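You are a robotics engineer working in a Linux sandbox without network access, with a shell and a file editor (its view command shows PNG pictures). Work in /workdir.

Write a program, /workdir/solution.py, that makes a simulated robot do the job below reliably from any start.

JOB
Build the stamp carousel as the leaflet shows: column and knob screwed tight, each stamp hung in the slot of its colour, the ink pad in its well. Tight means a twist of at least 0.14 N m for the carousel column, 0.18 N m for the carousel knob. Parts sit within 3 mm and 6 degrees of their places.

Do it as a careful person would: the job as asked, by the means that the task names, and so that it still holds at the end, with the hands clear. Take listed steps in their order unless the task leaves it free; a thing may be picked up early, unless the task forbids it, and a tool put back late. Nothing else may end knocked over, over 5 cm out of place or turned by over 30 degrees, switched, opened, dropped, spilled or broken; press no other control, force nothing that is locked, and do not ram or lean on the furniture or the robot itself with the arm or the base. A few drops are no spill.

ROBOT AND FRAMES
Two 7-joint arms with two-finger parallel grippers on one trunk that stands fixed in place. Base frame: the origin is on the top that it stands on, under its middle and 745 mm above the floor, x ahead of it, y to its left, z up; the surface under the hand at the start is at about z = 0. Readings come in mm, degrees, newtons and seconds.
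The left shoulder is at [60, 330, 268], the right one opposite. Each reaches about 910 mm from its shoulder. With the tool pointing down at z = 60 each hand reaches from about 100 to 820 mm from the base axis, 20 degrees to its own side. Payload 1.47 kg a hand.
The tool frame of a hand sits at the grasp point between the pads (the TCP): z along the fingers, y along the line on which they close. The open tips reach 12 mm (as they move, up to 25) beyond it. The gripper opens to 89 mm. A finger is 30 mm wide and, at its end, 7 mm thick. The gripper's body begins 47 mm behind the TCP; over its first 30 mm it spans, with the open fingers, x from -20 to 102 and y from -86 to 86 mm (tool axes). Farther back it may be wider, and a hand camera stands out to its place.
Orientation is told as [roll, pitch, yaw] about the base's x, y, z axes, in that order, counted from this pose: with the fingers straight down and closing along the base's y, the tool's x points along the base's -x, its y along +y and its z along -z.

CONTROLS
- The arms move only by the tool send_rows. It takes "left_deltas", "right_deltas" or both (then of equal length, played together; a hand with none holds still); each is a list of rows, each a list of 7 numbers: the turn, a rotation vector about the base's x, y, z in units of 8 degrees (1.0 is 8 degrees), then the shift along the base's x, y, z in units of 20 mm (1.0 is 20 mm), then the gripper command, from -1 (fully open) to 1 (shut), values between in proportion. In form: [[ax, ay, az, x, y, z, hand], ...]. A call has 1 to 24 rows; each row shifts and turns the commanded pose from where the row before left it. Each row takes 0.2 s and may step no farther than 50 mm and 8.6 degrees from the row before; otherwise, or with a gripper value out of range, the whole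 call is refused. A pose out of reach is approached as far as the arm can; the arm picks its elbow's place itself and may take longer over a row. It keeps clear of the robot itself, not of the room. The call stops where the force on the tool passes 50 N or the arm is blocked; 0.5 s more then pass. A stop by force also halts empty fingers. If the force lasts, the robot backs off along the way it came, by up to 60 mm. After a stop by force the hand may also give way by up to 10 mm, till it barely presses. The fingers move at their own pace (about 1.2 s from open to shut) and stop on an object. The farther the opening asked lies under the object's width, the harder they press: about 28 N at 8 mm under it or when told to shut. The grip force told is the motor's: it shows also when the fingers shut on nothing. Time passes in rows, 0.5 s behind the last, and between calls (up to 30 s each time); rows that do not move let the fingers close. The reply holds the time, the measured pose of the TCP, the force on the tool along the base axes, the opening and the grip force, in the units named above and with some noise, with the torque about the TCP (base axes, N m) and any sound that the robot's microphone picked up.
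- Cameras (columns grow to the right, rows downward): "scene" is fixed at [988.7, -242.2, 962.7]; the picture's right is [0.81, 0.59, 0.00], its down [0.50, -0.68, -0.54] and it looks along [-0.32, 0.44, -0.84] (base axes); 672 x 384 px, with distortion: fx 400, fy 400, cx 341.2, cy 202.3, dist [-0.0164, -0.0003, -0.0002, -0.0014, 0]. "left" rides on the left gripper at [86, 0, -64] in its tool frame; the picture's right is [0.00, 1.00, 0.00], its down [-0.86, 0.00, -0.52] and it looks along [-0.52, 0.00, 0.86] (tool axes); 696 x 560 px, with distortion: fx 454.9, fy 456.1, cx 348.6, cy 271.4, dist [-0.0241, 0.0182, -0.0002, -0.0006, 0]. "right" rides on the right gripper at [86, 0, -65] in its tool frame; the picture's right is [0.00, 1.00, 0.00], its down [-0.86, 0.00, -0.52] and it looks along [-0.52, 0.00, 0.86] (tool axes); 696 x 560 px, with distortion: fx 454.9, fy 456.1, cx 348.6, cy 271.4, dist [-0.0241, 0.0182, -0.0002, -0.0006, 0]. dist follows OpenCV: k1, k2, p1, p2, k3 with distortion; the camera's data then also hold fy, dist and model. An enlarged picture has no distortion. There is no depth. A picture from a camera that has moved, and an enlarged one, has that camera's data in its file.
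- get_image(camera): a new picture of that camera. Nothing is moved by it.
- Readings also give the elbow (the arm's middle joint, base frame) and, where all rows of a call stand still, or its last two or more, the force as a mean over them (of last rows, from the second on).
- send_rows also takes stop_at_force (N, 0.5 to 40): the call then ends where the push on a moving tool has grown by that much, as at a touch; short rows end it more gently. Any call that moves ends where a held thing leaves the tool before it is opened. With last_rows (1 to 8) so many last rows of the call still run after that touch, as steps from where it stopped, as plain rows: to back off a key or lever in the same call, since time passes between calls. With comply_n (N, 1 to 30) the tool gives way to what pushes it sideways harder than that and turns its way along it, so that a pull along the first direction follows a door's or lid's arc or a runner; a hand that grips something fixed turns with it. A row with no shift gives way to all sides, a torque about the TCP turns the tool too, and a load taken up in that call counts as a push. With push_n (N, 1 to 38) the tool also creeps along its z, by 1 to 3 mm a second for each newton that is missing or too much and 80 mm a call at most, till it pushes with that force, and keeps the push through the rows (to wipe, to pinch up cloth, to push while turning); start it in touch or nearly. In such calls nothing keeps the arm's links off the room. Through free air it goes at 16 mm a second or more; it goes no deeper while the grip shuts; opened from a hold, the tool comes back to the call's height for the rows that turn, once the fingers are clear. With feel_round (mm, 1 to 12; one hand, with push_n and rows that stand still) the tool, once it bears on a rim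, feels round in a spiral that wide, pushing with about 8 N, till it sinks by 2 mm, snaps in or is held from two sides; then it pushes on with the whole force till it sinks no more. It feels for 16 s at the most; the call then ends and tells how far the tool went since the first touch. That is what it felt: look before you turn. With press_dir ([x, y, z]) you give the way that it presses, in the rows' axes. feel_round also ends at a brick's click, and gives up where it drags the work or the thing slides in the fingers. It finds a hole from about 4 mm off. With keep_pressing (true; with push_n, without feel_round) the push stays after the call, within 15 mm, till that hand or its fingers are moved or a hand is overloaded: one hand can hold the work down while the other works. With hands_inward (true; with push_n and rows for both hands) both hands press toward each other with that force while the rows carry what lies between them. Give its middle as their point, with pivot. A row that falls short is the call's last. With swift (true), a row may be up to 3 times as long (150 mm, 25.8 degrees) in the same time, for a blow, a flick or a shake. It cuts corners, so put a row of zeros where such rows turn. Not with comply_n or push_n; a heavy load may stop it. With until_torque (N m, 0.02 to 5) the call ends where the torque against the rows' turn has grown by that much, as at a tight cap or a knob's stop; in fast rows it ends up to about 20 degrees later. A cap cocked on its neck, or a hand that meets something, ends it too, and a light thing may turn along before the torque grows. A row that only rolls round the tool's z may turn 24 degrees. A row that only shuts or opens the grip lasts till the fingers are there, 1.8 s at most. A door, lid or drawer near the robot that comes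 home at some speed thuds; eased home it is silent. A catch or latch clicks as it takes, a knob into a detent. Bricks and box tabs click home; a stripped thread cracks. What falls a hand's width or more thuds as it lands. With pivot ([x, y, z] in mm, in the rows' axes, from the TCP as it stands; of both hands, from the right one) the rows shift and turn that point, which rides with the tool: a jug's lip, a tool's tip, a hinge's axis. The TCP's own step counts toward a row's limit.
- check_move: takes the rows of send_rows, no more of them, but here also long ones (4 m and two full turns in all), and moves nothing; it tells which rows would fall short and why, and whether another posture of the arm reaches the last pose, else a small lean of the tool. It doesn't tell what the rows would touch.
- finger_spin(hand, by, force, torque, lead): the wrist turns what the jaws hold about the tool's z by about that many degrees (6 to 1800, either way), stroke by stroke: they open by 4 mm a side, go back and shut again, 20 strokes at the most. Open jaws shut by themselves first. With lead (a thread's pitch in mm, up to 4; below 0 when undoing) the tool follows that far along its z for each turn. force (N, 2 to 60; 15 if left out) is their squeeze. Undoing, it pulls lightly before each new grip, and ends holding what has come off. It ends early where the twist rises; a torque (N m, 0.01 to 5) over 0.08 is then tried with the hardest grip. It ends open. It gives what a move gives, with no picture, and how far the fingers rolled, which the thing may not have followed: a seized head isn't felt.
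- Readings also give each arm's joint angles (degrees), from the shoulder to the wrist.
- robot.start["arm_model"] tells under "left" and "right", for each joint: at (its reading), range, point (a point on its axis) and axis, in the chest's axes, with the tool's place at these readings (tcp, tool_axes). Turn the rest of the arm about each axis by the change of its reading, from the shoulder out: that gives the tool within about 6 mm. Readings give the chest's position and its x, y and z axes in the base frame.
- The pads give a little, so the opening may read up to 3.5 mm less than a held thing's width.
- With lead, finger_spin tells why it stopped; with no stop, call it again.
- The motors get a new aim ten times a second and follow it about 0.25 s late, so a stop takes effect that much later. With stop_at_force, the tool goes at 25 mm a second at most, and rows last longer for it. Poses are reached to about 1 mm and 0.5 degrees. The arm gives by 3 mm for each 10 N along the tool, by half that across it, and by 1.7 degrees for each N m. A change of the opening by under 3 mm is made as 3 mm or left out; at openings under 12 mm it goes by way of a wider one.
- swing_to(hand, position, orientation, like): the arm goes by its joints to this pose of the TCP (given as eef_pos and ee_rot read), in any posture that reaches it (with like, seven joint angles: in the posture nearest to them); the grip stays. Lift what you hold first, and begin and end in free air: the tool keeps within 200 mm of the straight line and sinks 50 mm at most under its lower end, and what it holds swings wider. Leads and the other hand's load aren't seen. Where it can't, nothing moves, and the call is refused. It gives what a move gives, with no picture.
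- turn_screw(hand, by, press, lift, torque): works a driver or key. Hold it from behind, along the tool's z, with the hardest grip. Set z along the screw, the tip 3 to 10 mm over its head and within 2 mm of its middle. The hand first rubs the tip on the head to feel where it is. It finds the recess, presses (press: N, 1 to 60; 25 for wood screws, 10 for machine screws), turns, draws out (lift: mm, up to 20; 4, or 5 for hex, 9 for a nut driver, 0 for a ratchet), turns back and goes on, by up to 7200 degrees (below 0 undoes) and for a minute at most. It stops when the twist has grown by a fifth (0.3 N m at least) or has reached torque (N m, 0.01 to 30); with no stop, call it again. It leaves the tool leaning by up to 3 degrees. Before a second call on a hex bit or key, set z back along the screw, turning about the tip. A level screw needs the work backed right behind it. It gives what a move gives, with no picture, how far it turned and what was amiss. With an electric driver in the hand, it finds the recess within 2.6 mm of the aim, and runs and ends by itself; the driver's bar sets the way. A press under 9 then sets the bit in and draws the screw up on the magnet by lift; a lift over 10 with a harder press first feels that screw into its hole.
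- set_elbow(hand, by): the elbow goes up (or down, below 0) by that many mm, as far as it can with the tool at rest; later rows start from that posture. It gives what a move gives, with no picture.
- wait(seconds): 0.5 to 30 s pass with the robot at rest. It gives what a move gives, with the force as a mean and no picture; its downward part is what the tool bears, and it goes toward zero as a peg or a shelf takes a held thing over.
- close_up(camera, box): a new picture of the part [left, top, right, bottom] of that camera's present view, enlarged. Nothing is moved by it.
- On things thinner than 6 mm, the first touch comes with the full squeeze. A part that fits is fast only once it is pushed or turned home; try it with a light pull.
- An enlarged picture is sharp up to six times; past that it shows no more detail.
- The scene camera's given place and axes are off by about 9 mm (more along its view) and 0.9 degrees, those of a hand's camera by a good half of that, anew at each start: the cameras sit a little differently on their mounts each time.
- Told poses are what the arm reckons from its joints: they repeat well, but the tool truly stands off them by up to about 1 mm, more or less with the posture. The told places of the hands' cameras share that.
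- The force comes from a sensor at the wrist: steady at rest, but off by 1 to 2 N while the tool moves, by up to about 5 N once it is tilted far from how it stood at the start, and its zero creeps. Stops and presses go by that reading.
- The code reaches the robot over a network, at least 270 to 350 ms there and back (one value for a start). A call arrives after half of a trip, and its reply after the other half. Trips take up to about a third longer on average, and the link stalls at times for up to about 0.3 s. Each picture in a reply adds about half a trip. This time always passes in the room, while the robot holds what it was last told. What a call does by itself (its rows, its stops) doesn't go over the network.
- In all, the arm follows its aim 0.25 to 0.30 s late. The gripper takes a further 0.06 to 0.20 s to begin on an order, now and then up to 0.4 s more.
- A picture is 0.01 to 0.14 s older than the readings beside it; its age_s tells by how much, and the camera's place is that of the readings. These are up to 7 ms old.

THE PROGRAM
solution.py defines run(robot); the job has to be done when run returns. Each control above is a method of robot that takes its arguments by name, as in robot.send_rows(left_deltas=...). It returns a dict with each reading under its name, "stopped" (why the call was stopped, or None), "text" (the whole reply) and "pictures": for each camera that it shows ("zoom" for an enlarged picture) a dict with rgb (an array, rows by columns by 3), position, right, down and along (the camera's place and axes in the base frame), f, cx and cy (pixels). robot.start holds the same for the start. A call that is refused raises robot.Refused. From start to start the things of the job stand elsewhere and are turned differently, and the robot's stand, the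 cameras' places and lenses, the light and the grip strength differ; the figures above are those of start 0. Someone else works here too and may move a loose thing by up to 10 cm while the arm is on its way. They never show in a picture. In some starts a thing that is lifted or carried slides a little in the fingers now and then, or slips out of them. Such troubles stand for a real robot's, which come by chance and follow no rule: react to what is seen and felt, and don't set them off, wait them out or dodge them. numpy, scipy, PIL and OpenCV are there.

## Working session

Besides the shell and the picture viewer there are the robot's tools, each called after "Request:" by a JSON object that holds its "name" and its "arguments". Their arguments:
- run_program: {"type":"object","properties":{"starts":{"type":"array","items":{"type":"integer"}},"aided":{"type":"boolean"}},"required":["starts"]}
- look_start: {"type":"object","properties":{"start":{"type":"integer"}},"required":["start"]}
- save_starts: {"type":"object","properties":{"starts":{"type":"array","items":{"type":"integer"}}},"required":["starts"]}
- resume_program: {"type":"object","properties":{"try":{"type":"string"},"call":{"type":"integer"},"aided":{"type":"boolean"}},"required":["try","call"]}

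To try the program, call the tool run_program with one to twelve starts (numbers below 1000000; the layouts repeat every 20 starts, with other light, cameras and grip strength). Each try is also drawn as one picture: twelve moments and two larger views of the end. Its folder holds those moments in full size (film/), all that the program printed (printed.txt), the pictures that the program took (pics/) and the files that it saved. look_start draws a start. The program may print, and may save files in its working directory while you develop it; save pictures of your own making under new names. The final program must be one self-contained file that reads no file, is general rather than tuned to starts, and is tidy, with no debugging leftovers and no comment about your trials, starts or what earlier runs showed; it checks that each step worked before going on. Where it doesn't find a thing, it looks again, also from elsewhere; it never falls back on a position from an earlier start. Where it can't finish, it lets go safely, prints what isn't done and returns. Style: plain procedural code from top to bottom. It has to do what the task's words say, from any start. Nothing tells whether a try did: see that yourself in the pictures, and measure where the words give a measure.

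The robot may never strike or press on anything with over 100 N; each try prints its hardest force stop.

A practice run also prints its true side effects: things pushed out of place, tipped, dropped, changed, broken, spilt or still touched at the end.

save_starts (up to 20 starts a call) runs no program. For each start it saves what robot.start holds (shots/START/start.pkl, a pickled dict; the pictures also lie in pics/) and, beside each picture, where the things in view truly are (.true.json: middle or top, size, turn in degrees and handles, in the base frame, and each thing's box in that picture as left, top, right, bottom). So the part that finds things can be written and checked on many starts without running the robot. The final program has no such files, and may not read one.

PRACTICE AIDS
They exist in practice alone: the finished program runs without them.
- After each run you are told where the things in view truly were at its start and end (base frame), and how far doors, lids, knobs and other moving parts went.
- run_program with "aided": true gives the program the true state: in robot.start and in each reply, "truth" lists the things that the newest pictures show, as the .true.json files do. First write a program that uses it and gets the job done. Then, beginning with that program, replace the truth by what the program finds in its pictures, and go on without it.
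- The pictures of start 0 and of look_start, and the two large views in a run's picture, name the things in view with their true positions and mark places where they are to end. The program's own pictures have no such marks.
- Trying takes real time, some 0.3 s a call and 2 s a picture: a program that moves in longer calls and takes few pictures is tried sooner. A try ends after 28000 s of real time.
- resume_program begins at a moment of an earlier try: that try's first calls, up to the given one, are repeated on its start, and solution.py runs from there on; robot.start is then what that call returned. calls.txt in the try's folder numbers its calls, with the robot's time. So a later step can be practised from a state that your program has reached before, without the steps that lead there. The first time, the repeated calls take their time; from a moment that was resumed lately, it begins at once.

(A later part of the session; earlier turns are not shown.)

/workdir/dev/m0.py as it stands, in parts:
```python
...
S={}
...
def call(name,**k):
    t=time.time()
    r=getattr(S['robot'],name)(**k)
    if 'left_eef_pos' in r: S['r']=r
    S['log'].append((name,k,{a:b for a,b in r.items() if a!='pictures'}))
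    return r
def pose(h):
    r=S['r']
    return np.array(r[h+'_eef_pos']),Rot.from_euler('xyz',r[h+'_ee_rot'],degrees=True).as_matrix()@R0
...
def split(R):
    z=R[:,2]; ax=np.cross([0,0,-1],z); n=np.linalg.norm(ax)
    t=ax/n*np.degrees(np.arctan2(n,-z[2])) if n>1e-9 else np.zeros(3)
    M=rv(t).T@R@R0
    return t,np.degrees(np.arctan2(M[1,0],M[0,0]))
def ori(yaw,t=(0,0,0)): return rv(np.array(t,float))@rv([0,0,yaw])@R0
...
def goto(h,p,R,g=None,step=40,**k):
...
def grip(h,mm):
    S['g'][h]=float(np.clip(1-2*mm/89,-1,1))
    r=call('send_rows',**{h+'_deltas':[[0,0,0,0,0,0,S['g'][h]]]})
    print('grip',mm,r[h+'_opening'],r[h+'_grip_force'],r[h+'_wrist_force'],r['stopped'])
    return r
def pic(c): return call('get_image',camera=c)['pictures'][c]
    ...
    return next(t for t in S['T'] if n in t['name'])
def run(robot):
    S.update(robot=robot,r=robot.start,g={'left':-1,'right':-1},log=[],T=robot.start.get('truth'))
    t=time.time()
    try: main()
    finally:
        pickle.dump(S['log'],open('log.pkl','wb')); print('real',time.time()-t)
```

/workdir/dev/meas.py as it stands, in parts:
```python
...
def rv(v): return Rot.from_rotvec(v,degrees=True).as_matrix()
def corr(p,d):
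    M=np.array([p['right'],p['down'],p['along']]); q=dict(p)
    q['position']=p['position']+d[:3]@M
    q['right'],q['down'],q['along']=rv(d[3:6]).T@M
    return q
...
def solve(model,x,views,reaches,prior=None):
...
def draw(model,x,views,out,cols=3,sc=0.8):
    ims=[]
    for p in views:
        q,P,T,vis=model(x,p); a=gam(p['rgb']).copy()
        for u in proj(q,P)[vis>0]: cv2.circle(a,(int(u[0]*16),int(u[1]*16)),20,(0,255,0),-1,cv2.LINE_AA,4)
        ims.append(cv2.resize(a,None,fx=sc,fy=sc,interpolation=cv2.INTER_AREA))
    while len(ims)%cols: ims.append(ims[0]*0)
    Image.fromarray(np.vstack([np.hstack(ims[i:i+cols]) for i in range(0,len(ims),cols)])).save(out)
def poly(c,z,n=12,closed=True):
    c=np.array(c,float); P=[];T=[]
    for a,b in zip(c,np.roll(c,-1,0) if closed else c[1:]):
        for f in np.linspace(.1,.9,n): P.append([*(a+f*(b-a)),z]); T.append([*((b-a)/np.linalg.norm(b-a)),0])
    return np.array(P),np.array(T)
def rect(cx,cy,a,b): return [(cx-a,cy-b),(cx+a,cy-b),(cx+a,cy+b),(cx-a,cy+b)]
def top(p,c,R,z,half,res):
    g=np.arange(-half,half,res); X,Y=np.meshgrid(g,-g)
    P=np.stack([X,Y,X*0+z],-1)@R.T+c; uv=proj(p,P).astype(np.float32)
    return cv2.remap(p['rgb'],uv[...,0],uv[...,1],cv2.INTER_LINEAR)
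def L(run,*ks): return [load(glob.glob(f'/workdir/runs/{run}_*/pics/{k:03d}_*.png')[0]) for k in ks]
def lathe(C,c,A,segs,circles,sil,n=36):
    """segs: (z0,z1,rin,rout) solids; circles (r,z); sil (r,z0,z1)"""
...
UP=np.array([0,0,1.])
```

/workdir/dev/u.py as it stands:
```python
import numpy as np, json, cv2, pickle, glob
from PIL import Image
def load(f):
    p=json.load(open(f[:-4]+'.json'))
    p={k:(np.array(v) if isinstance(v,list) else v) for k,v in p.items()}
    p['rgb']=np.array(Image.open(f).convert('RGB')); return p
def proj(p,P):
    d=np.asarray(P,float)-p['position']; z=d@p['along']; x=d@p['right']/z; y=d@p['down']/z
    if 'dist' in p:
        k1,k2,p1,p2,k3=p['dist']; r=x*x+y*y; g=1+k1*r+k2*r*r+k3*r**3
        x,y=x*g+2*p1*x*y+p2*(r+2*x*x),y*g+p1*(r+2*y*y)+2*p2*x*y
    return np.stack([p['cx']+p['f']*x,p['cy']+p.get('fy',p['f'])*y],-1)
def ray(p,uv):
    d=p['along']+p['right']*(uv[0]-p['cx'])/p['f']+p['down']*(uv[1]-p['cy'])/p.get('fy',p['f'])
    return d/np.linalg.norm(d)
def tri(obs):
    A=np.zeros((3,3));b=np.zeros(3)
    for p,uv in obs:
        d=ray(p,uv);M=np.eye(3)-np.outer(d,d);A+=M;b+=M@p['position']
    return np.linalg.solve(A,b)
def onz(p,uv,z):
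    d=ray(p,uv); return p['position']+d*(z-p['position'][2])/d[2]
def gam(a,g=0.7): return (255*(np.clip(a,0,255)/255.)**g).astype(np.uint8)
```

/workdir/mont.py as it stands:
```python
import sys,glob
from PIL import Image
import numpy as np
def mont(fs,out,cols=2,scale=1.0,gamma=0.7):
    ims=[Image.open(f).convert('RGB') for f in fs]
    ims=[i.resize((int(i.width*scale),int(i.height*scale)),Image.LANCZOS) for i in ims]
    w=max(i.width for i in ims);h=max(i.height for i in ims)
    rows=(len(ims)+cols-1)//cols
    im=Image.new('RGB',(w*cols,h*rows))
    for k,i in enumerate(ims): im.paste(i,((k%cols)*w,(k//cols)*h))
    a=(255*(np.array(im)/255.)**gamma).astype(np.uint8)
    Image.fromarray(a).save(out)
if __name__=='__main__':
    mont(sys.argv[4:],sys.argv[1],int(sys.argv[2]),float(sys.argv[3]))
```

View /workdir/v/a.png

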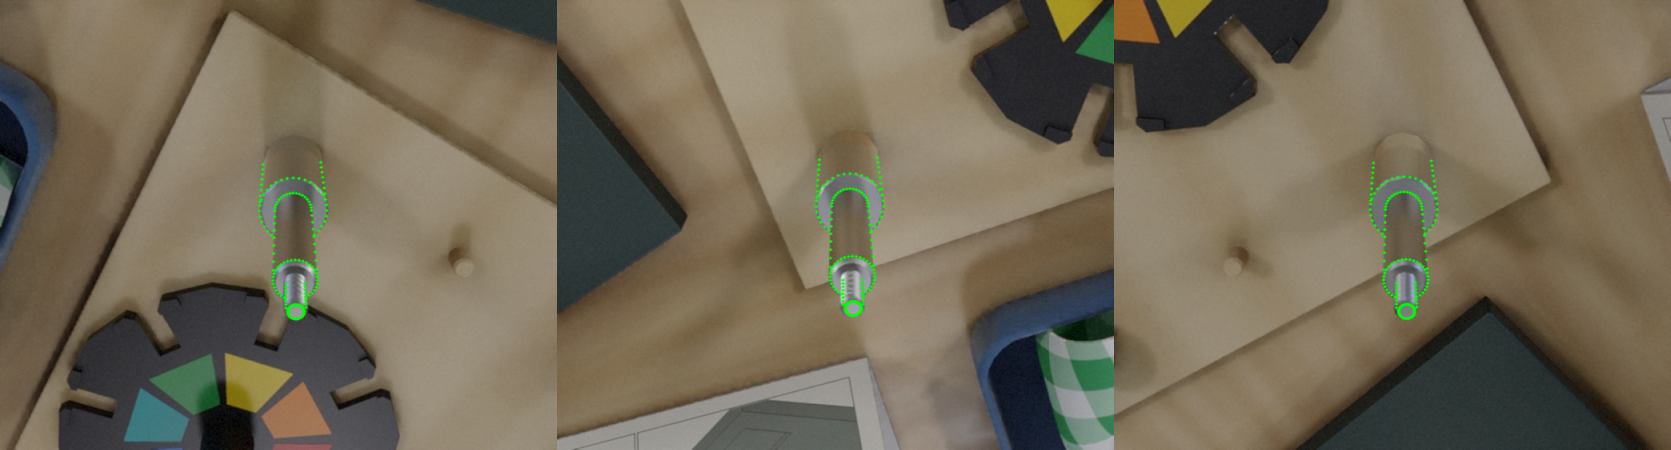

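View /workdir/v/b.png

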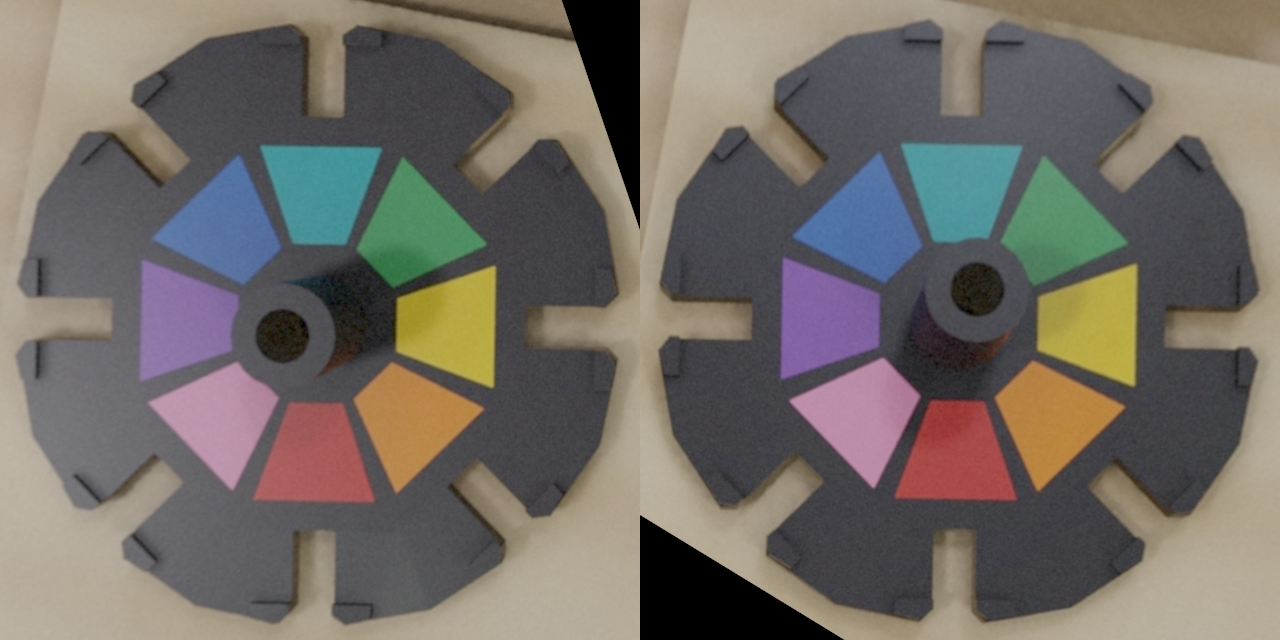

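```bash
cd /workdir/dev; cat > t3.py <<'EOF'
from meas import *
np.set_printoptions(suppress=True,linewidth=150)
exec(open('t2.py').read().split("pr=lambda")[0])
V=L('006',4,7,11,14,18,22,5,8,12,15,19,23,25,29,32,38,42,45,80,83,87,91,94)
pr=lambda x:x[:6]/[5,5,12,.5,.5,.5]*.3
x=[-1,6,-14.6,0.3,-.65,.5,540.5,200.3,13.5,19,15,6.3]
x=solve(model,x,V+W,(10,8,6,3,2,2),pr);print(x.round(2)); np.save('cal6.npy',x[:6]); d=x[:6]; xb=x
C=lambda *k:[corr(p,d) for p in L('006',*k)]
V=C(26,30,33)
def col(x,q): return q,*lathe(q['position'],np.array([x[0],x[1],8]),UP,[(0,x[2],0,x[5]),(x[2],x[3],0,x[6]),(x[3],x[4],0,x[7])],[(x[5],x[2]),(x[6],x[3]),(x[7]-.5,x[4]),(x[6],x[2])],[(x[5],0,x[2]),(x[6],x[2],x[3]),(x[7],x[3],x[4])])
x=solve(col,[435,20,51,103,119,11,6,3],V,(10,8,4,2)); print('col',x.round(2))
def well(x,q):
    R=rv([0,0,xb[8]]); c=np.array([xb[6],xb[7],0]); P,T=poly(rect(*x[:4]),x[4]); return q,P@R.T+c,T@R.T,np.ones(len(P))
print('well',solve(well,[85,-20,26,39,19],C(5,8,12,15,19,23),(3,2,1.5)).round(2))
def stud(x,q):
    R=rv([0,0,xb[8]]); c=np.array([xb[6],xb[7],0])
    return q,*lathe(q['position'],c+R@[x[0],x[1],0],UP,[(0,32,0,x[2])],[(x[3],x[4])],[(x[2],21,30)])
print('stud',solve(stud,[-45,0,4,3.2,32],C(5,8,12,15,19,23),(3,2,1.5)).round(2))
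def wheel(x,q):
    R=rv([0,0,x[2]]); c=np.array([x[0],x[1],8]); P=[];T=[]
    for k in range(8):
        a,b=poly([(x[4],-x[6]),(x[5],-x[7]),(x[5],x[7]),(x[4],x[6])],x[3],4); r=rv([0,0,45*k]); P.append(a@r.T);T.append(b@r.T)
    P=np.vstack(P)@R.T+c;T=np.vstack(T)@R.T
    a,b,v=lathe(q['position'],c,UP,[],[(x[8],x[10]),(x[9],x[10])],[])
    return q,np.vstack([P,a]),np.vstack([T,b]),np.r_[np.ones(len(P)),v]
print('wheel',solve(wheel,[472,-103,100,6,19.6,44.5,6.7,15.1,12,6.3,28],C(52,56,59),(8,4,2,2)).round(2))
def dish(x,q): return q,*lathe(q['position'],np.array([x[0],x[1],8]),UP,[(0,x[2],x[4],x[3]),(0,x[5],x[6],x[3])],[(x[3],x[2]),(x[4],x[2]),(x[6],x[5]),(x[3],0)],[])
V=C(72,76); x=solve(dish,[610,-121,14,29,26,3,3.3],V,(14,8,4,2)); print('dish',x.round(2)); draw(dish,x,V,'../v/b.png',2,.6)
def slv(x,q): return q,*lathe(q['position'],np.array([x[0],x[1],8]),UP,[(0,x[2],x[4],x[3])],[(x[3],x[2]),(x[4],x[2]),(x[3],0)],[(x[3],0,x[2])])
V=C(65,69); x=solve(slv,[654,-38,16,10,6.3],V,(14,8,4,2)); print('sleeve',x.round(2))
def stamp(x,q): return q,*lathe(q['position'],np.array([x[0],x[1],8]),UP,[(0,x[2],0,x[5]),(x[2],x[3],0,x[6]),(x[3],x[4],0,x[7])],[(x[5]-.5,0),(x[5],3),(x[5],x[2]),(x[7],x[3]),(x[7],x[4])],[(x[5],3,x[2]),(x[6],x[2],x[3]),(x[7],x[3],x[4])])
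V=C(81,84,88); x=solve(stamp,[499,523,12,37,58,14,4.5,11],V,(14,8,4,2)); print('stamp',x.round(2)); draw(stamp,x,V,'../v/a.png',3,.6)
R=rv([0,0,-110]); c=np.array([417,579,0.])
Image.fromarray(np.hstack([gam(top(q,c,R,28,50,0.25),0.6) for q in C(92,95,99)])).save('../v/c.png')
ims=[Image.open(f'../v/{k}.png') for k in 'abc']; im=Image.new('RGB',(1260,sum(i.height for i in ims))); y=0
for i in ims: im.paste(i,(0,y)); y+=i.height
im.save('../v/a.png')
EOF
python3 t3.py
```

```text
med res 0.328 1148
[ -0.49   4.75 -14.13   0.08  -0.65   0.16 541.22 200.26  13.48  17.41  14.97   6.33]
med res 0.889 409
col [435.05  19.61  48.8  102.46 118.21  10.59   5.49   2.82]
med res 0.362 280
well [ 84.84 -20.01  26.2   39.07  18.41]
med res 0.556 312
stud [-45.16  -0.02   4.11   2.95  32.51]
med res 0.963 580
wheel [ 472.2  -103.34   99.98    5.21   19.9    44.35    6.68   15.37   12.01    6.18   27.54]
med res 0.589 242
dish [ 611.43 -120.59   14.64   28.91   25.78    4.85    3.36]
med res 0.591 205
sleeve [655.54 -38.07  15.    10.01   6.33]
med res 0.673 288
stamp [500.48 523.89  12.59  39.15  56.38  14.     4.5   11.11]
```

View /workdir/v/a.png

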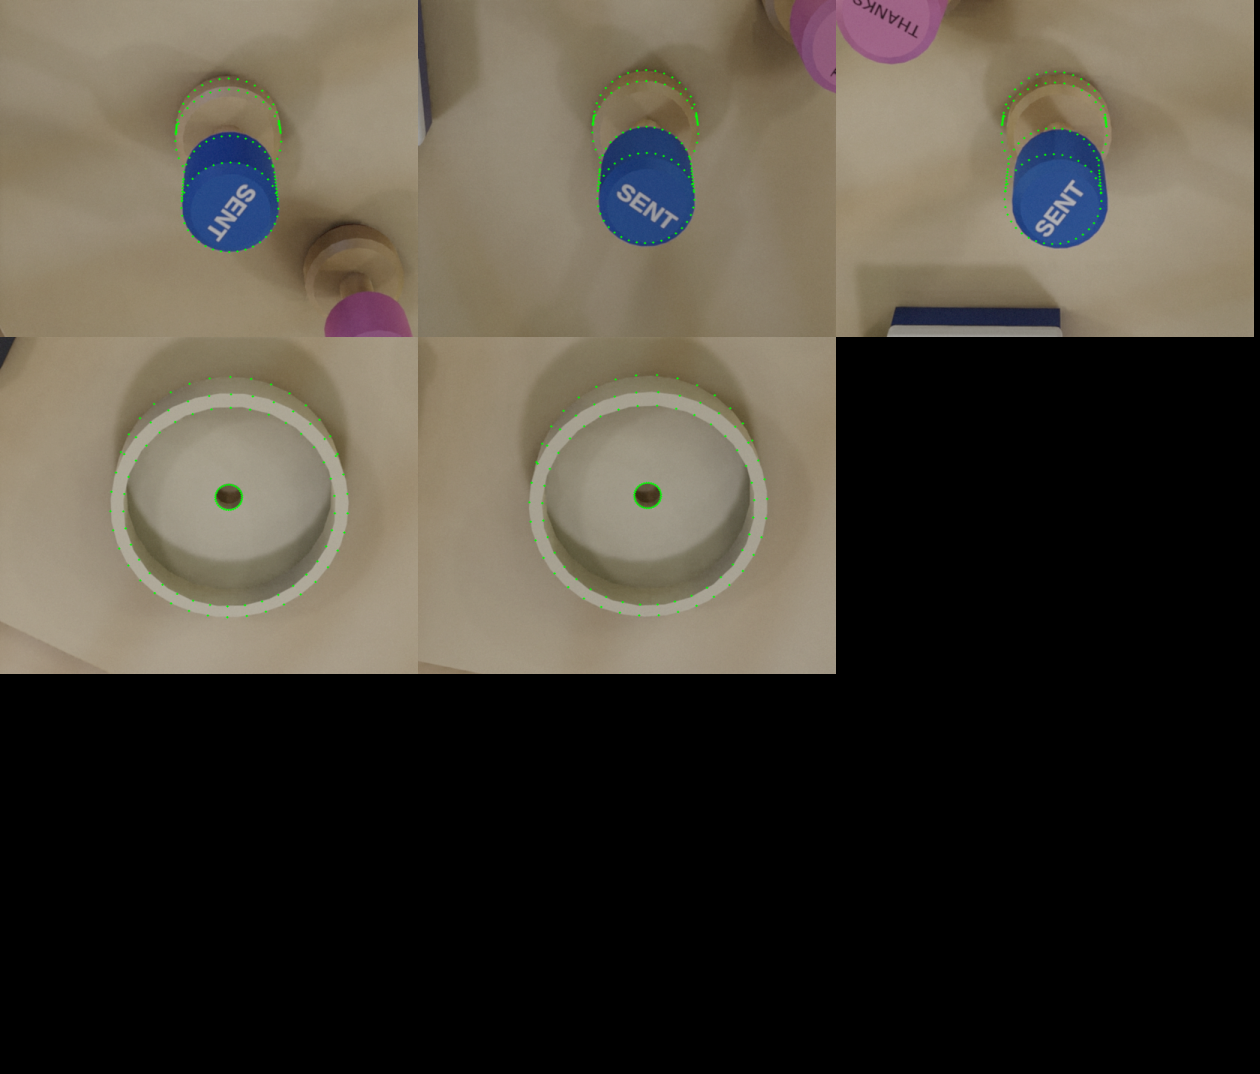

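```bash
cd /workdir
cat > dev/e4.py <<'EOF'
def rows(h,rr,**k):
    r=call('send_rows',**{h+'_deltas':[[float(x) for x in q]+[S['g'][h]] for q in rr]},**k); return r
def extra(r): return [l for l in r['text'].split('\n') if not l.startswith(('left_','right','chest','time','left j'))]
def main():
    h='left'
    goto(h,[560,250,200],ori(-90))
    for T in ([500,200,150],[560,260,160],[620,200,120],[560,250,200]):
        T=np.array(T,float); goto(h,T,ori(-90))
        for i in range(4):
            p,R=pose(h); e=T-p; w=Rot.from_matrix(ori(-90)@R.T).as_rotvec(degrees=True)
            r=rows(h,[[*(w/8),*(e/20)]]); print('  corr',np.round(pose(h)[0]-T,1),r['left_ee_rot'],r['time'])
    p0=pose(h)[0]
    for i in range(6): r=rows(h,[[0,0,0,0.2/20,0,0]]); print('  step',np.round(pose(h)[0]-p0,1))
    for i in range(6): r=rows(h,[[0,0,0,-0.2/20,0,0]]); print('  step',np.round(pose(h)[0]-p0,1))
    for i in range(6): r=rows(h,[[0,0,0,0,0,-0.25]]); print('  down',np.round(pose(h)[0]-p0,1),r['left_ee_rot'],r['left_wrist_force'])
    for i in range(3): r=call('wait',seconds=0.5); print('  wait',np.round(pose(h)[0]-p0,1),r['left_wrist_force'],r['left_moment'])
    goto(h,[600,420,120],ori(-90))
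    for mm in (89,70,58,51,40,30,22,12,0):
        grip(h,mm); pic(h)
        goto(h,[600,420,40],ori(-90))
        r=rows(h,[[0,0,0,0,0,-0.075]]*22,stop_at_force=3); print('touch',mm,r['left_eef_pos'],r['left_wrist_force'],r['time'],extra(r))
        goto(h,[600,420,120],ori(-90))
EOF
cat dev/m0.py dev/e4.py | sed 's/^def run(robot):/def run(robot):\n    import sys; sys.stdout=open("out.txt","w",buffering=1)/' > solution.py
```

```text
(no output)
```

Request:
{"name": "run_program", "arguments": {"starts": [0]}}

```text
start 0: the program ran to its end; ended at 122 s after 88 calls; force stops 0; side effects: none; picture: runs/007_start0/film.png
truly, at the start (base frame, mm): stamp carousel base middle [540.0, 200.0, 16.0], turned 14.0 degrees; bearing ring middle [590.0, 20.0, 21.0], turned 0.0 degrees; red office stamp middle [514.0, 671.0, 38.0], turned 34.0 degrees; orange office stamp middle [712.0, 521.0, 30.0], turned -7.0 degrees; yellow office stamp middle [437.0, 673.0, 38.0], turned -40.0 degrees; green office stamp middle [708.0, 667.0, 30.0], turned -165.0 degrees; teal office stamp middle [754.0, 565.0, 13.0], turned -73.0 degrees; blue office stamp middle [499.0, 523.0, 38.0], turned -56.0 degrees; purple office stamp middle [580.0, 673.0, 38.0], turned 159.0 degrees; pink office stamp middle [552.0, 542.0, 38.0], turned 40.0 degrees; slotted wheel middle [472.0, -103.0, 22.0], turned 100.0 degrees; spacer sleeve middle [654.0, -38.0, 16.0], turned -65.0 degrees; clip dish middle [610.0, -121.0, 15.0], turned 68.0 degrees; blue ink pad tin middle [417.0, 579.0, 18.0], turned -110.0 degrees; carousel column middle [435.0, 20.0, 67.0], turned 0.0 degrees; carousel knob middle [718.0, -182.0, 16.0], turned 54.0 degrees
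truly, at the end (base frame, mm): stamp carousel base middle [540.0, 200.0, 16.0], turned 14.0 degrees; bearing ring middle [590.0, 20.0, 21.0], turned 0.0 degrees; orange office stamp middle [712.0, 521.0, 30.0], turned -7.0 degrees; green office stamp middle [708.0, 667.0, 30.0], turned -165.0 degrees; teal office stamp middle [754.0, 565.0, 13.0], turned -73.0 degrees; blue office stamp middle [499.0, 523.0, 38.0], turned -56.0 degrees; purple office stamp middle [580.0, 673.0, 38.0], turned 159.0 degrees; slotted wheel middle [472.0, -103.0, 22.0], turned 100.0 degrees; spacer sleeve middle [654.0, -38.0, 16.0], turned -65.0 degrees; clip dish middle [610.0, -121.0, 15.0], turned 68.0 degrees; blue ink pad tin middle [417.0, 579.0, 18.0], turned -110.0 degrees; carousel column middle [435.0, 20.0, 67.0], turned 0.0 degrees; carousel knob middle [718.0, -182.0, 16.0], turned 54.0 degrees; stamp board middle [540.0, 555.0, 4.0], turned 90.0 degrees; carousel parts board middle [540.0, -65.0, 10.0], turned 90.0 degrees; stamp carousel leaflet middle [263.0, 257.0, 133.0], turned 87.0 degrees
```

```bash
cd /workdir; D=$(ls -d runs/* | tail -1); grep -v "^goto left \[600" $D/out.txt | cut -c1-260
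```

```text
goto left [560. 250. 200.] err [ 0.5 -0.2  0.1] [ 0.   0.  -0.1] F [0.0, 0.2, -0.2] [-0.01, -0.01, 0.0] open 88.7 j [-21.1, 10.0, 32.0, 111.2, -6.1, 60.5, 103.5] 
goto left [500. 200. 150.] err [-0.6  0.1 -0.3] [ 0.1 -0.1 -0. ] F [0.2, -0.2, -0.1] [0.03, 0.04, 0.0] open 88.7 j [-17.6, 4.1, 34.5, 126.6, -3.2, 50.0, 108.9] 
  corr [ 0.  -0.4 -0.4] [0.0, 0.1, -90.0] 5.8
  corr [ 0.1 -0.4  0.7] [0.0, 0.1, -90.0] 6.9
  corr [ 0.2  1.3 -0.6] [-0.4, -0.2, -89.9] 8.1
  corr [ 0.2 -0.4  0.7] [0.1, 0.1, -90.0] 9.1
goto left [560. 260. 160.] err [ 0.1  0.1 -0.1] [0.  0.  0.1] F [0.5, 0.3, 0.0] [-0.04, 0.07, 0.0] open 88.7 j [-20.3, 12.4, 29.8, 115.1, -7.6, 54.3, 103.5] 
  corr [-0.2 -0.4 -0.1] [0.1, 0.1, -90.0] 11.6
  corr [-0.2 -0.4 -0.1] [0.0, 0.1, -90.0] 12.7
  corr [-0.1 -0.3  0. ] [0.4, -0.3, -90.0] 13.7
  corr [-0.7  0.9 -0.4] [-0.4, -0.2, -90.0] 14.7
goto left [620. 200. 120.] err [1.1 0.1 0.6] [ 0.3  0.  -0. ] F [0.1, 0.2, 0.3] [-0.03, 0.01, 0.0] open 88.7 j [-12.0, 29.8, 29.7, 99.1, -17.7, 55.8, 114.5] 
  corr [-0.2 -0.9 -0.2] [0.1, 0.2, -90.1] 17.2
  corr [-0.2  0.8 -0.4] [0.0, -0.5, -90.0] 18.3
  corr [-0.2 -0.4  0.6] [0.1, 0.3, -90.1] 19.3
  corr [-0.1 -0.3 -0.4] [-0.3, -0.1, -90.0] 20.4
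goto left [560. 250. 200.] err [ 0.1  0.3 -0.3] [0. 0. 0.] F [0.3, 0.2, 0.0] [-0.03, 0.04, -0.01] open 88.7 j [-21.3, 9.9, 32.1, 111.4, -6.0, 60.3, 103.5] 
  corr [ 0.3  0.3 -0.1] [-0.1, 0.0, -90.0] 23.0
  corr [-0.6 -0.3  0.9] [0.0, 0.0, -90.0] 24.1
  corr [ 0.2  0.2 -0.5] [-0.1, 0.0, -90.0] 25.1
  corr [ 0.2  0.3 -0.4] [0.4, -0.1, -90.0] 26.1
  step [-0.1 -0.3 -0.2]
  step [-0.1 -0.3 -0.2]
  step [-0.1 -0.3 -0.2]
  step [-0.1 -0.3 -0.2]
  step [ 1.3 -0.6  0.7]
  step [ 1.3 -0.6  0.7]
  step [ 1.3 -0.6  0.7]
  step [ 1.3 -0.6  0.7]
  step [ 0.2 -0.5  0.8]
  step [ 0.7 -0.3  0.8]
  step [ 0.7 -0.3  0.8]
  step [ 0.7 -0.3  0.8]
  down [ 0.8 -0.3 -4.7] [0.2, -0.1, -90.0] [0.2, -0.3, 0.2]
  down [ -0.5  -0.3 -10.4] [0.2, 0.0, -90.0] [0.2, -0.3, 0.2]
  down [  0.   -0.4 -14.8] [0.2, -0.1, -90.0] [0.3, -0.1, -0.1]
  down [  0.2  -0.3 -19.8] [0.2, -0.1, -90.0] [0.1, -0.3, 0.0]
  down [  0.4  -0.3 -24.4] [0.3, -0.1, -90.0] [0.0, -0.3, 0.0]
  down [  0.6  -0.3 -30. ] [0.2, -0.1, -90.0] [0.3, -0.2, -0.1]
  wait [  0.7  -0.3 -29.7] [0.4, -0.3, -0.3] [0.04, 0.07, 0.0]
  wait [  0.7  -0.3 -29.7] [0.6, 0.1, -0.2] [-0.02, 0.09, 0.0]
  wait [  0.7  -0.3 -29.7] [0.5, -0.2, -0.1] [0.02, 0.08, 0.0]
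grip 89 88.7 0.0 [0.3, -0.1, 0.0] None
touch 89 [599.6, 419.6, 12.2] [0.4, -0.5, 0.6] 58.6 ["stopped in row 21 (left hand): the force on the tool changed by as much as was asked; the commanded pose now lies on the row's line, as far along as the tool got"]
grip 70 70.0 0.0 [0.4, -0.4, -0.2] None
touch 70 [600.9, 419.5, 18.8] [-0.6, -0.2, 1.2] 67.6 ["stopped in row 17 (left hand): the force on the tool changed by as much as was asked; the commanded pose now lies on the row's line, as far along as the tool got"]
grip 58 58.0 0.1 [0.6, -0.2, 0.0] None
touch 58 [600.5, 419.9, 29.3] [0.6, -0.7, 0.6] 74.8 ["stopped in row 10 (left hand): the force on the tool changed by as much as was asked; the commanded pose now lies on the row's line, as far along as the tool got"]
grip 51 50.8 0.0 [0.4, -0.4, -0.2] None
touch 51 [600.8, 420.4, 30.7] [-0.7, -0.4, 1.0] 82.1 ["stopped in row 9 (left hand): the force on the tool changed by as much as was asked; the commanded pose now lies on the row's line, as far along as the tool got"]
grip 40 40.0 0.1 [0.6, -0.4, -0.4] None
touch 40 [600.0, 420.4, 32.3] [-0.3, -0.6, 0.6] 89.1 ["stopped in row 8 (left hand): the force on the tool changed by as much as was asked; the commanded pose now lies on the row's line, as far along as the tool got"]
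grip 30 29.9 0.1 [0.4, -0.4, -0.3] None
touch 30 [600.9, 420.1, 32.7] [0.4, -0.3, 0.7] 96.0 ["stopped in row 7 (left hand): the force on the tool changed by as much as was asked; the commanded pose now lies on the row's line, as far along as the tool got"]
grip 22 21.9 0.0 [0.5, -0.2, 0.2] None
touch 22 [600.3, 419.6, 25.1] [0.2, -0.6, 0.1] 104.0 ["stopped in row 12 (left hand): the force on the tool changed by as much as was asked; the commanded pose now lies on the row's line, as far along as the tool got"]
grip 12 12.1 0.1 [0.3, -0.3, 0.0] None
touch 12 [600.0, 419.8, 25.0] [0.6, -0.5, 0.4] 111.9 ["stopped in row 12 (left hand): the force on the tool changed by as much as was asked; the commanded pose now lies on the row's line, as far along as the tool got"]
grip 0 0.0 22.7 [0.5, -0.4, 0.0] None
touch 0 [600.0, 419.2, 24.2] [0.2, -0.2, 0.3] 120.0 ["stopped in row 12 (left hand): the force on the tool changed by as much as was asked; the commanded pose now lies on the row's line, as far along as the tool got"]
real 96.60547232627869
```

```bash
cd /workdir
cat > dev/p1.py <<'EOF'
"""Builds the stamp carousel as its leaflet shows.

The left hand assembles; the right hand passes it the parts that lie beyond its reach.
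Every part is found by matching a model of its shape to the hand cameras' pictures, is
measured again in the fingers, and is checked in its place before the next step begins.
Lengths are in mm, angles in degrees, and poses in the robot's base frame.
"""
import cv2
import numpy as np
from scipy.spatial.transform import Rotation

# ---------------------------------------------------------------- the parts

# Round parts as stacked tubes (from height, to height, inner radius, outer radius).
TUBES = {
    "column": [(0, 49.6, 0, 10.8), (49.6, 102.6, 0, 5.8), (102.6, 118.6, 0, 2.8)],
    "ring": [(0, 8, 6.3, 15)],
    "wheel": [(6, 28, 6.3, 12)],
    "sleeve": [(0, 16, 6.3, 10)],
    "dish": [(0, 14, 25.8, 28.9), (0, 4, 3.35, 25.8)],
    "knob": [(0, 18, 3, 7), (18, 31, 0, 13.7)],
    "stamp": [(0, 13, 0, 14), (13, 38, 0, 4.5), (38, 58.8, 0, 11)],
}
COLOURS = ["yellow", "green", "teal", "blue", "purple", "pink", "red", "orange"]  # round the wheel
BASE_HALF, BASE_TOP = np.array([130.0, 85.0]), 18.0
STUD, STUD_TOP = np.array([-45.0, 0.0]), 32.0
WELL, WELL_HALF = np.array([85.0, -20.0]), np.array([26.1, 39.1])
PAD_HALF, PAD_TOP = np.array([25.5, 38.5]), 20.0
WHEEL_RADIUS, PLATE_TOP, HANG_RADIUS = 75.0, 6.0, 58.0
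BOARD_TOP = 8.0

# ---------------------------------------------------------------- the robot

UP = np.array([0.0, 0.0, 1.0])
TOOL_DOWN = np.diag([-1.0, 1.0, -1.0])
FULL_OPENING = 89.0
SHOULDER = {"left": np.array([60.0, 330.0, 268.0]), "right": np.array([60.0, -330.0, 268.0])}
ROLL_SIGN = {"left": 1.0, "right": -1.0}
UPPER_ARM, FOREARM, WRIST_OFFSET, WRIST_TO_TCP = 297.7, 351.2, 76.0, 246.5

state = {}  # the robot, its newest readings, the cameras' corrections and the jaws' commands
things = {}  # name -> what is known of that thing: kind, pos, rot


class Trouble(Exception):
    """A step did not go as meant; it is looked at again and repeated."""


# ---------------------------------------------------------------- geometry

def unit(v):
    return v / (np.linalg.norm(v, axis=-1, keepdims=True) + 1e-12)


def flat(v):
    return np.array([v[0], v[1], 0.0])


def turn(vector):
    return Rotation.from_rotvec(vector, degrees=True).as_matrix()


def turn_vector(rot):
    return Rotation.from_matrix(rot).as_rotvec(degrees=True)


def heading(angle):
    return np.array([np.cos(np.radians(angle)), np.sin(np.radians(angle)), 0.0])


def bearing(v):
    return np.degrees(np.arctan2(v[1], v[0]))


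def wrap(angle):
    return (angle + 180.0) % 360.0 - 180.0


def angle_between(a, b):
    return np.degrees(np.arctan2(np.linalg.norm(np.cross(a, b)), a @ b))


def swing(a, b):
    """The rotation vector of the shortest turn from direction a to direction b."""
    axis = np.cross(a, b)
    if np.linalg.norm(axis) < 1e-9:
        axis = np.cross(a, [0.6, 0.8, 0.0])
    return unit(axis) * angle_between(a, b)


def tool_rot(yaw, lean=(0.0, 0.0, 0.0)):
    return turn(lean) @ turn(UP * yaw) @ TOOL_DOWN


def yaw_and_lean(rot):
    lean = swing(-UP, rot[:, 2])
    return bearing((turn(lean).T @ rot @ TOOL_DOWN)[:, 0]), lean


def new_thing(kind, pos, rot, colour=None):
    return {"kind": kind, "pos": np.array(pos, float), "rot": np.array(rot, float), "colour": colour}


def on_axis(thing, height):
    return thing["pos"] + thing["rot"][:, 2] * height


def tilt_of(thing):
    return angle_between(thing["rot"][:, 2], UP)


def tip_length(opening):
    """How far the fingertips stand beyond the TCP at this opening."""
    return 25.0 - 13.0 * (max(opening - 15.0, 0.0) / 74.0) ** 2.5


def posture(hand, pos, rot):
    """Estimates the arm's posture at this pose, elbow up; None if it is out of reach."""
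    along = rot[:, 2]
    out = unit(flat(pos - SHOULDER[hand]))
    for _ in range(5):
        out = unit(out - (out @ along) * along)
        wrist = pos - WRIST_TO_TCP * along - WRIST_OFFSET * out
        line = wrist - SHOULDER[hand]
        span = np.clip(np.linalg.norm(line), 150.0, UPPER_ARM + FOREARM - 0.1)
        rise = np.arcsin(unit(line)[2]) + np.arccos(
            (UPPER_ARM ** 2 + span ** 2 - FOREARM ** 2) / (2 * UPPER_ARM * span))
        ahead = unit(flat(line))
        elbow = SHOULDER[hand] + UPPER_ARM * (np.cos(rise) * ahead + np.sin(rise) * UP)
        out = forearm = turn(np.cross(UP, ahead) * 12.75) @ unit(wrist - elbow)
    if span > UPPER_ARM + FOREARM - 14.0:
        return None
    return {"elbow": elbow, "wrist": wrist, "bearing": bearing(ahead),
            "stoop": 79.8 - np.degrees(rise), "bend": angle_between(forearm, along),
            "roll": np.degrees(np.arctan2(forearm @ rot[:, 1], forearm @ rot[:, 0]))}


# ---------------------------------------------------------------- moving

def order(name, **arguments):
    reply = getattr(state["robot"], name)(**arguments)
    if "left_eef_pos" in reply:
        state["readings"] = reply
    return reply


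def reading(hand, name):
    return np.array(state["readings"][f"{hand}_{name}"], float)


def tool_pose(hand):
    rot = Rotation.from_euler("xyz", reading(hand, "ee_rot"), degrees=True).as_matrix()
    return reading(hand, "eef_pos"), rot @ TOOL_DOWN


def send(hand, steps, **options):
    """Plays (turn, shift) steps, and returns the last reply; a stop ends them."""
    rows = [[*(np.array(t) / 8.0).tolist(), *(np.array(s) / 20.0).tolist(), state["jaws"][hand]]
            for t, s in steps]
    for first in range(0, len(rows), 24):
        reply = order("send_rows", **{f"{hand}_deltas": rows[first:first + 24]}, **options)
        if reply["stopped"]:
            break
    return reply


def stand_still(hand, rows, **options):
    return send(hand, [(np.zeros(3), np.zeros(3))] * rows, **options)


def shift(hand, vector, step=20.0, **options):
    count = max(1, int(np.ceil(np.linalg.norm(vector) / step)))
    return send(hand, [(np.zeros(3), np.array(vector) / count)] * count, **options)


def move(hand, pos, rot, via=(), step=40.0):
    """Goes through the points in via to a pose, turning the way that the wrist allows."""
    start, start_rot = tool_pose(hand)
    (yaw, lean), (end_yaw, end_lean) = yaw_and_lean(start_rot), yaw_and_lean(rot)
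    sweep, end = wrap(end_yaw - yaw), posture(hand, pos, rot)
    if end:
        roll = end["roll"] - ROLL_SIGN[hand] * reading(hand, "joint angles")[6]
        sweep = roll + wrap(sweep - roll)
    corners = np.array([start, *via, pos], float)
    lengths = np.r_[0.0, np.cumsum(np.linalg.norm(np.diff(corners, axis=0), axis=1) + 1e-6)]
    count = int(np.ceil(max(lengths[-1] / step, (abs(sweep) + np.linalg.norm(end_lean - lean)) / 8.0)))
    steps, last, last_rot = [], start, start_rot
    for f in np.arange(1, count + 1) / count:
        point = np.array([np.interp(f * lengths[-1], lengths, c) for c in corners.T])
        point_rot = tool_rot(yaw + f * sweep, lean + f * (end_lean - lean))
        steps.append((turn_vector(point_rot @ last_rot.T), point - last))
        last, last_rot = point, point_rot
    reply = send(hand, steps)
    here, here_rot = tool_pose(hand)
    note("move", hand, pos, "err", here - pos, "j", reading(hand, "joint angles"), "est", end and [end["stoop"], end["bend"], end["roll"]])  #DBG
    if reply["stopped"]:
        raise Trouble(reply["stopped"])
    if np.linalg.norm(here - pos) > 6.0 or np.linalg.norm(turn_vector(here_rot @ rot.T)) > 3.0:
        raise Trouble(f"the {hand} arm fell short")


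def set_jaws(hand, opening):
    """Asks for this opening, and returns the one that the fingers came to."""
    state["jaws"][hand] = float(np.clip(1.0 - 2.0 * opening / FULL_OPENING, -1.0, 1.0))
    stand_still(hand, 1)
    return float(reading(hand, "opening"))


def raise_elbow(hand):
    """A high elbow keeps the upper arm off the leaflet and the wrist within its range."""
    if abs(reading(hand, "joint angles")[2]) > 14.0:
        order("set_elbow", hand=hand, by=120)


EOF
cat > dev/wrap.py <<'EOF'

# ---- development wrapper
import time as _time, pickle as _pickle, traceback as _tb
_out = [None]
def _fmt(a):
    if isinstance(a, (float, np.floating)): return '%.2f' % a
    if isinstance(a, np.ndarray): return '[' + ' '.join('%.1f' % x for x in a.ravel()) + ']'
    if isinstance(a, (list, tuple)): return '[' + ' '.join(_fmt(x) for x in a) + ']'
    if isinstance(a, dict) and 'kind' in a: return '<%s %s %s ax%s yaw%.1f>' % (a['kind'], a.get('colour') or '', _fmt(a['pos']), np.round(a['rot'][:, 2], 3), bearing(a['rot'][:, 0]))
    return str(a)
def note(*a):
    s = '%d %.0fs ' % (state.get('ncall', 0), state['readings']['time'] if 'readings' in state else 0) + ' '.join(_fmt(x) for x in a)
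    if _out[0]: _out[0].write(s + '\n')
    elif state.get('verbose'): print(s)
_order = order
def order(name, **k):
    r = _order(name, **k); state['ncall'] = state.get('ncall', 0) + 1
    rd = state['readings']
    state['log'].append((name, k, {a: b for a, b in rd.items() if a not in ('pictures', 'truth')}, r.get('truth'),
                         {c: {a: b for a, b in p.items() if a != 'rgb'} for c, p in r.get('pictures', {}).items()}))
    if r.get('truth'): state['truth'].update({t['name']: t for t in r['truth']})
    ex = [l for l in r['text'].split('\n') if not l.startswith(('left_', 'right_', 'chest', 'time', 'left joints', 'right joints', 'taken', 'stops so', 'hardest')) and 'times; it has' not in l]
    if ex: note('   >>', name, ' | '.join(ex)[:600])
    return r
def truth(n): return next(t for k, t in state['truth'].items() if n in k)
_run = run
def run(robot):
    _out[0] = open('out.txt', 'w', buffering=1); t = _time.time(); c = _time.process_time()
    state['log'] = []; state['ncall'] = 0; state['truth'] = {x['name']: x for x in robot.start.get('truth') or []}
    try:
        if 'main' in globals(): begin(robot); main()
        else: _run(robot)
    except Exception:
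        note('CRASH', _tb.format_exc()); print(_tb.format_exc()[-300:])
    note('real', _time.time() - t, 'cpu', _time.process_time() - c)
    _pickle.dump({'log': state['log'], 'mount': state.get('mount'), 'gain': state.get('gain'), 'things': things}, open('log.pkl', 'wb'))
EOF
cat > build.sh <<'EOF'
#!/bin/bash
cd /workdir
if [ "$1" = final ]; then cat dev/p[1-9].py | grep -v '#DBG' > solution.py
else cat dev/p[1-9].py $1 dev/wrap.py > solution.py; fi
cat dev/p[1-9].py dev/wrap.py > dev/lib.py
python3 -c "import ast;ast.parse(open('/workdir/solution.py').read())"
EOF
chmod +x build.sh
python3 - <<'EOF'
import pickle,numpy as np
exec(open('/workdir/dev/p1.py').read())
L=pickle.load(open('/workdir/runs/006_start0/log.pkl','rb'))
for n,k,r in L[:100:9]:
    if 'left_eef_pos' in r:
        state['readings']=r
        for h in ('left','right')[:1 if r['time']>8 else 2]:
            p=posture(h,*tool_pose(h)); j=reading(h,'joint angles'); print(h,j[[1,2,5,6]],np.round([p['stoop'],p['bend'],p['roll']],1))
# told camera mount
import json
for n,k,r in L[3:4]:
    print(n,list(r.keys())[:4])
d=pickle.load(open('/workdir/shots/0/start.pkl','rb')); state['readings']=d
for h in ('left','right'):
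    p,R=tool_pose(h); c=d['pictures'][h]; print((c['position']-p)@R, np.array([c['right'],c['down'],c['along']])@R)
EOF
```

```text
left [-18.   21.   72.1 159.4] [-16.8  71.6 165.3]
right [ -23.2   -3.1   75.5 -108.5] [-23.2  75.5 109.6]
left [ 43.6  65.   78.7 -50. ] [ 26.3  69.  -72.5]
left [ 21.9 -36.6  64.5  70.6] [18.1 63.1 80.1]Traceback (most recent call last):
  File "<stdin>", line 8, in <module>
TypeError: 'NoneType' object is not subscriptable
```

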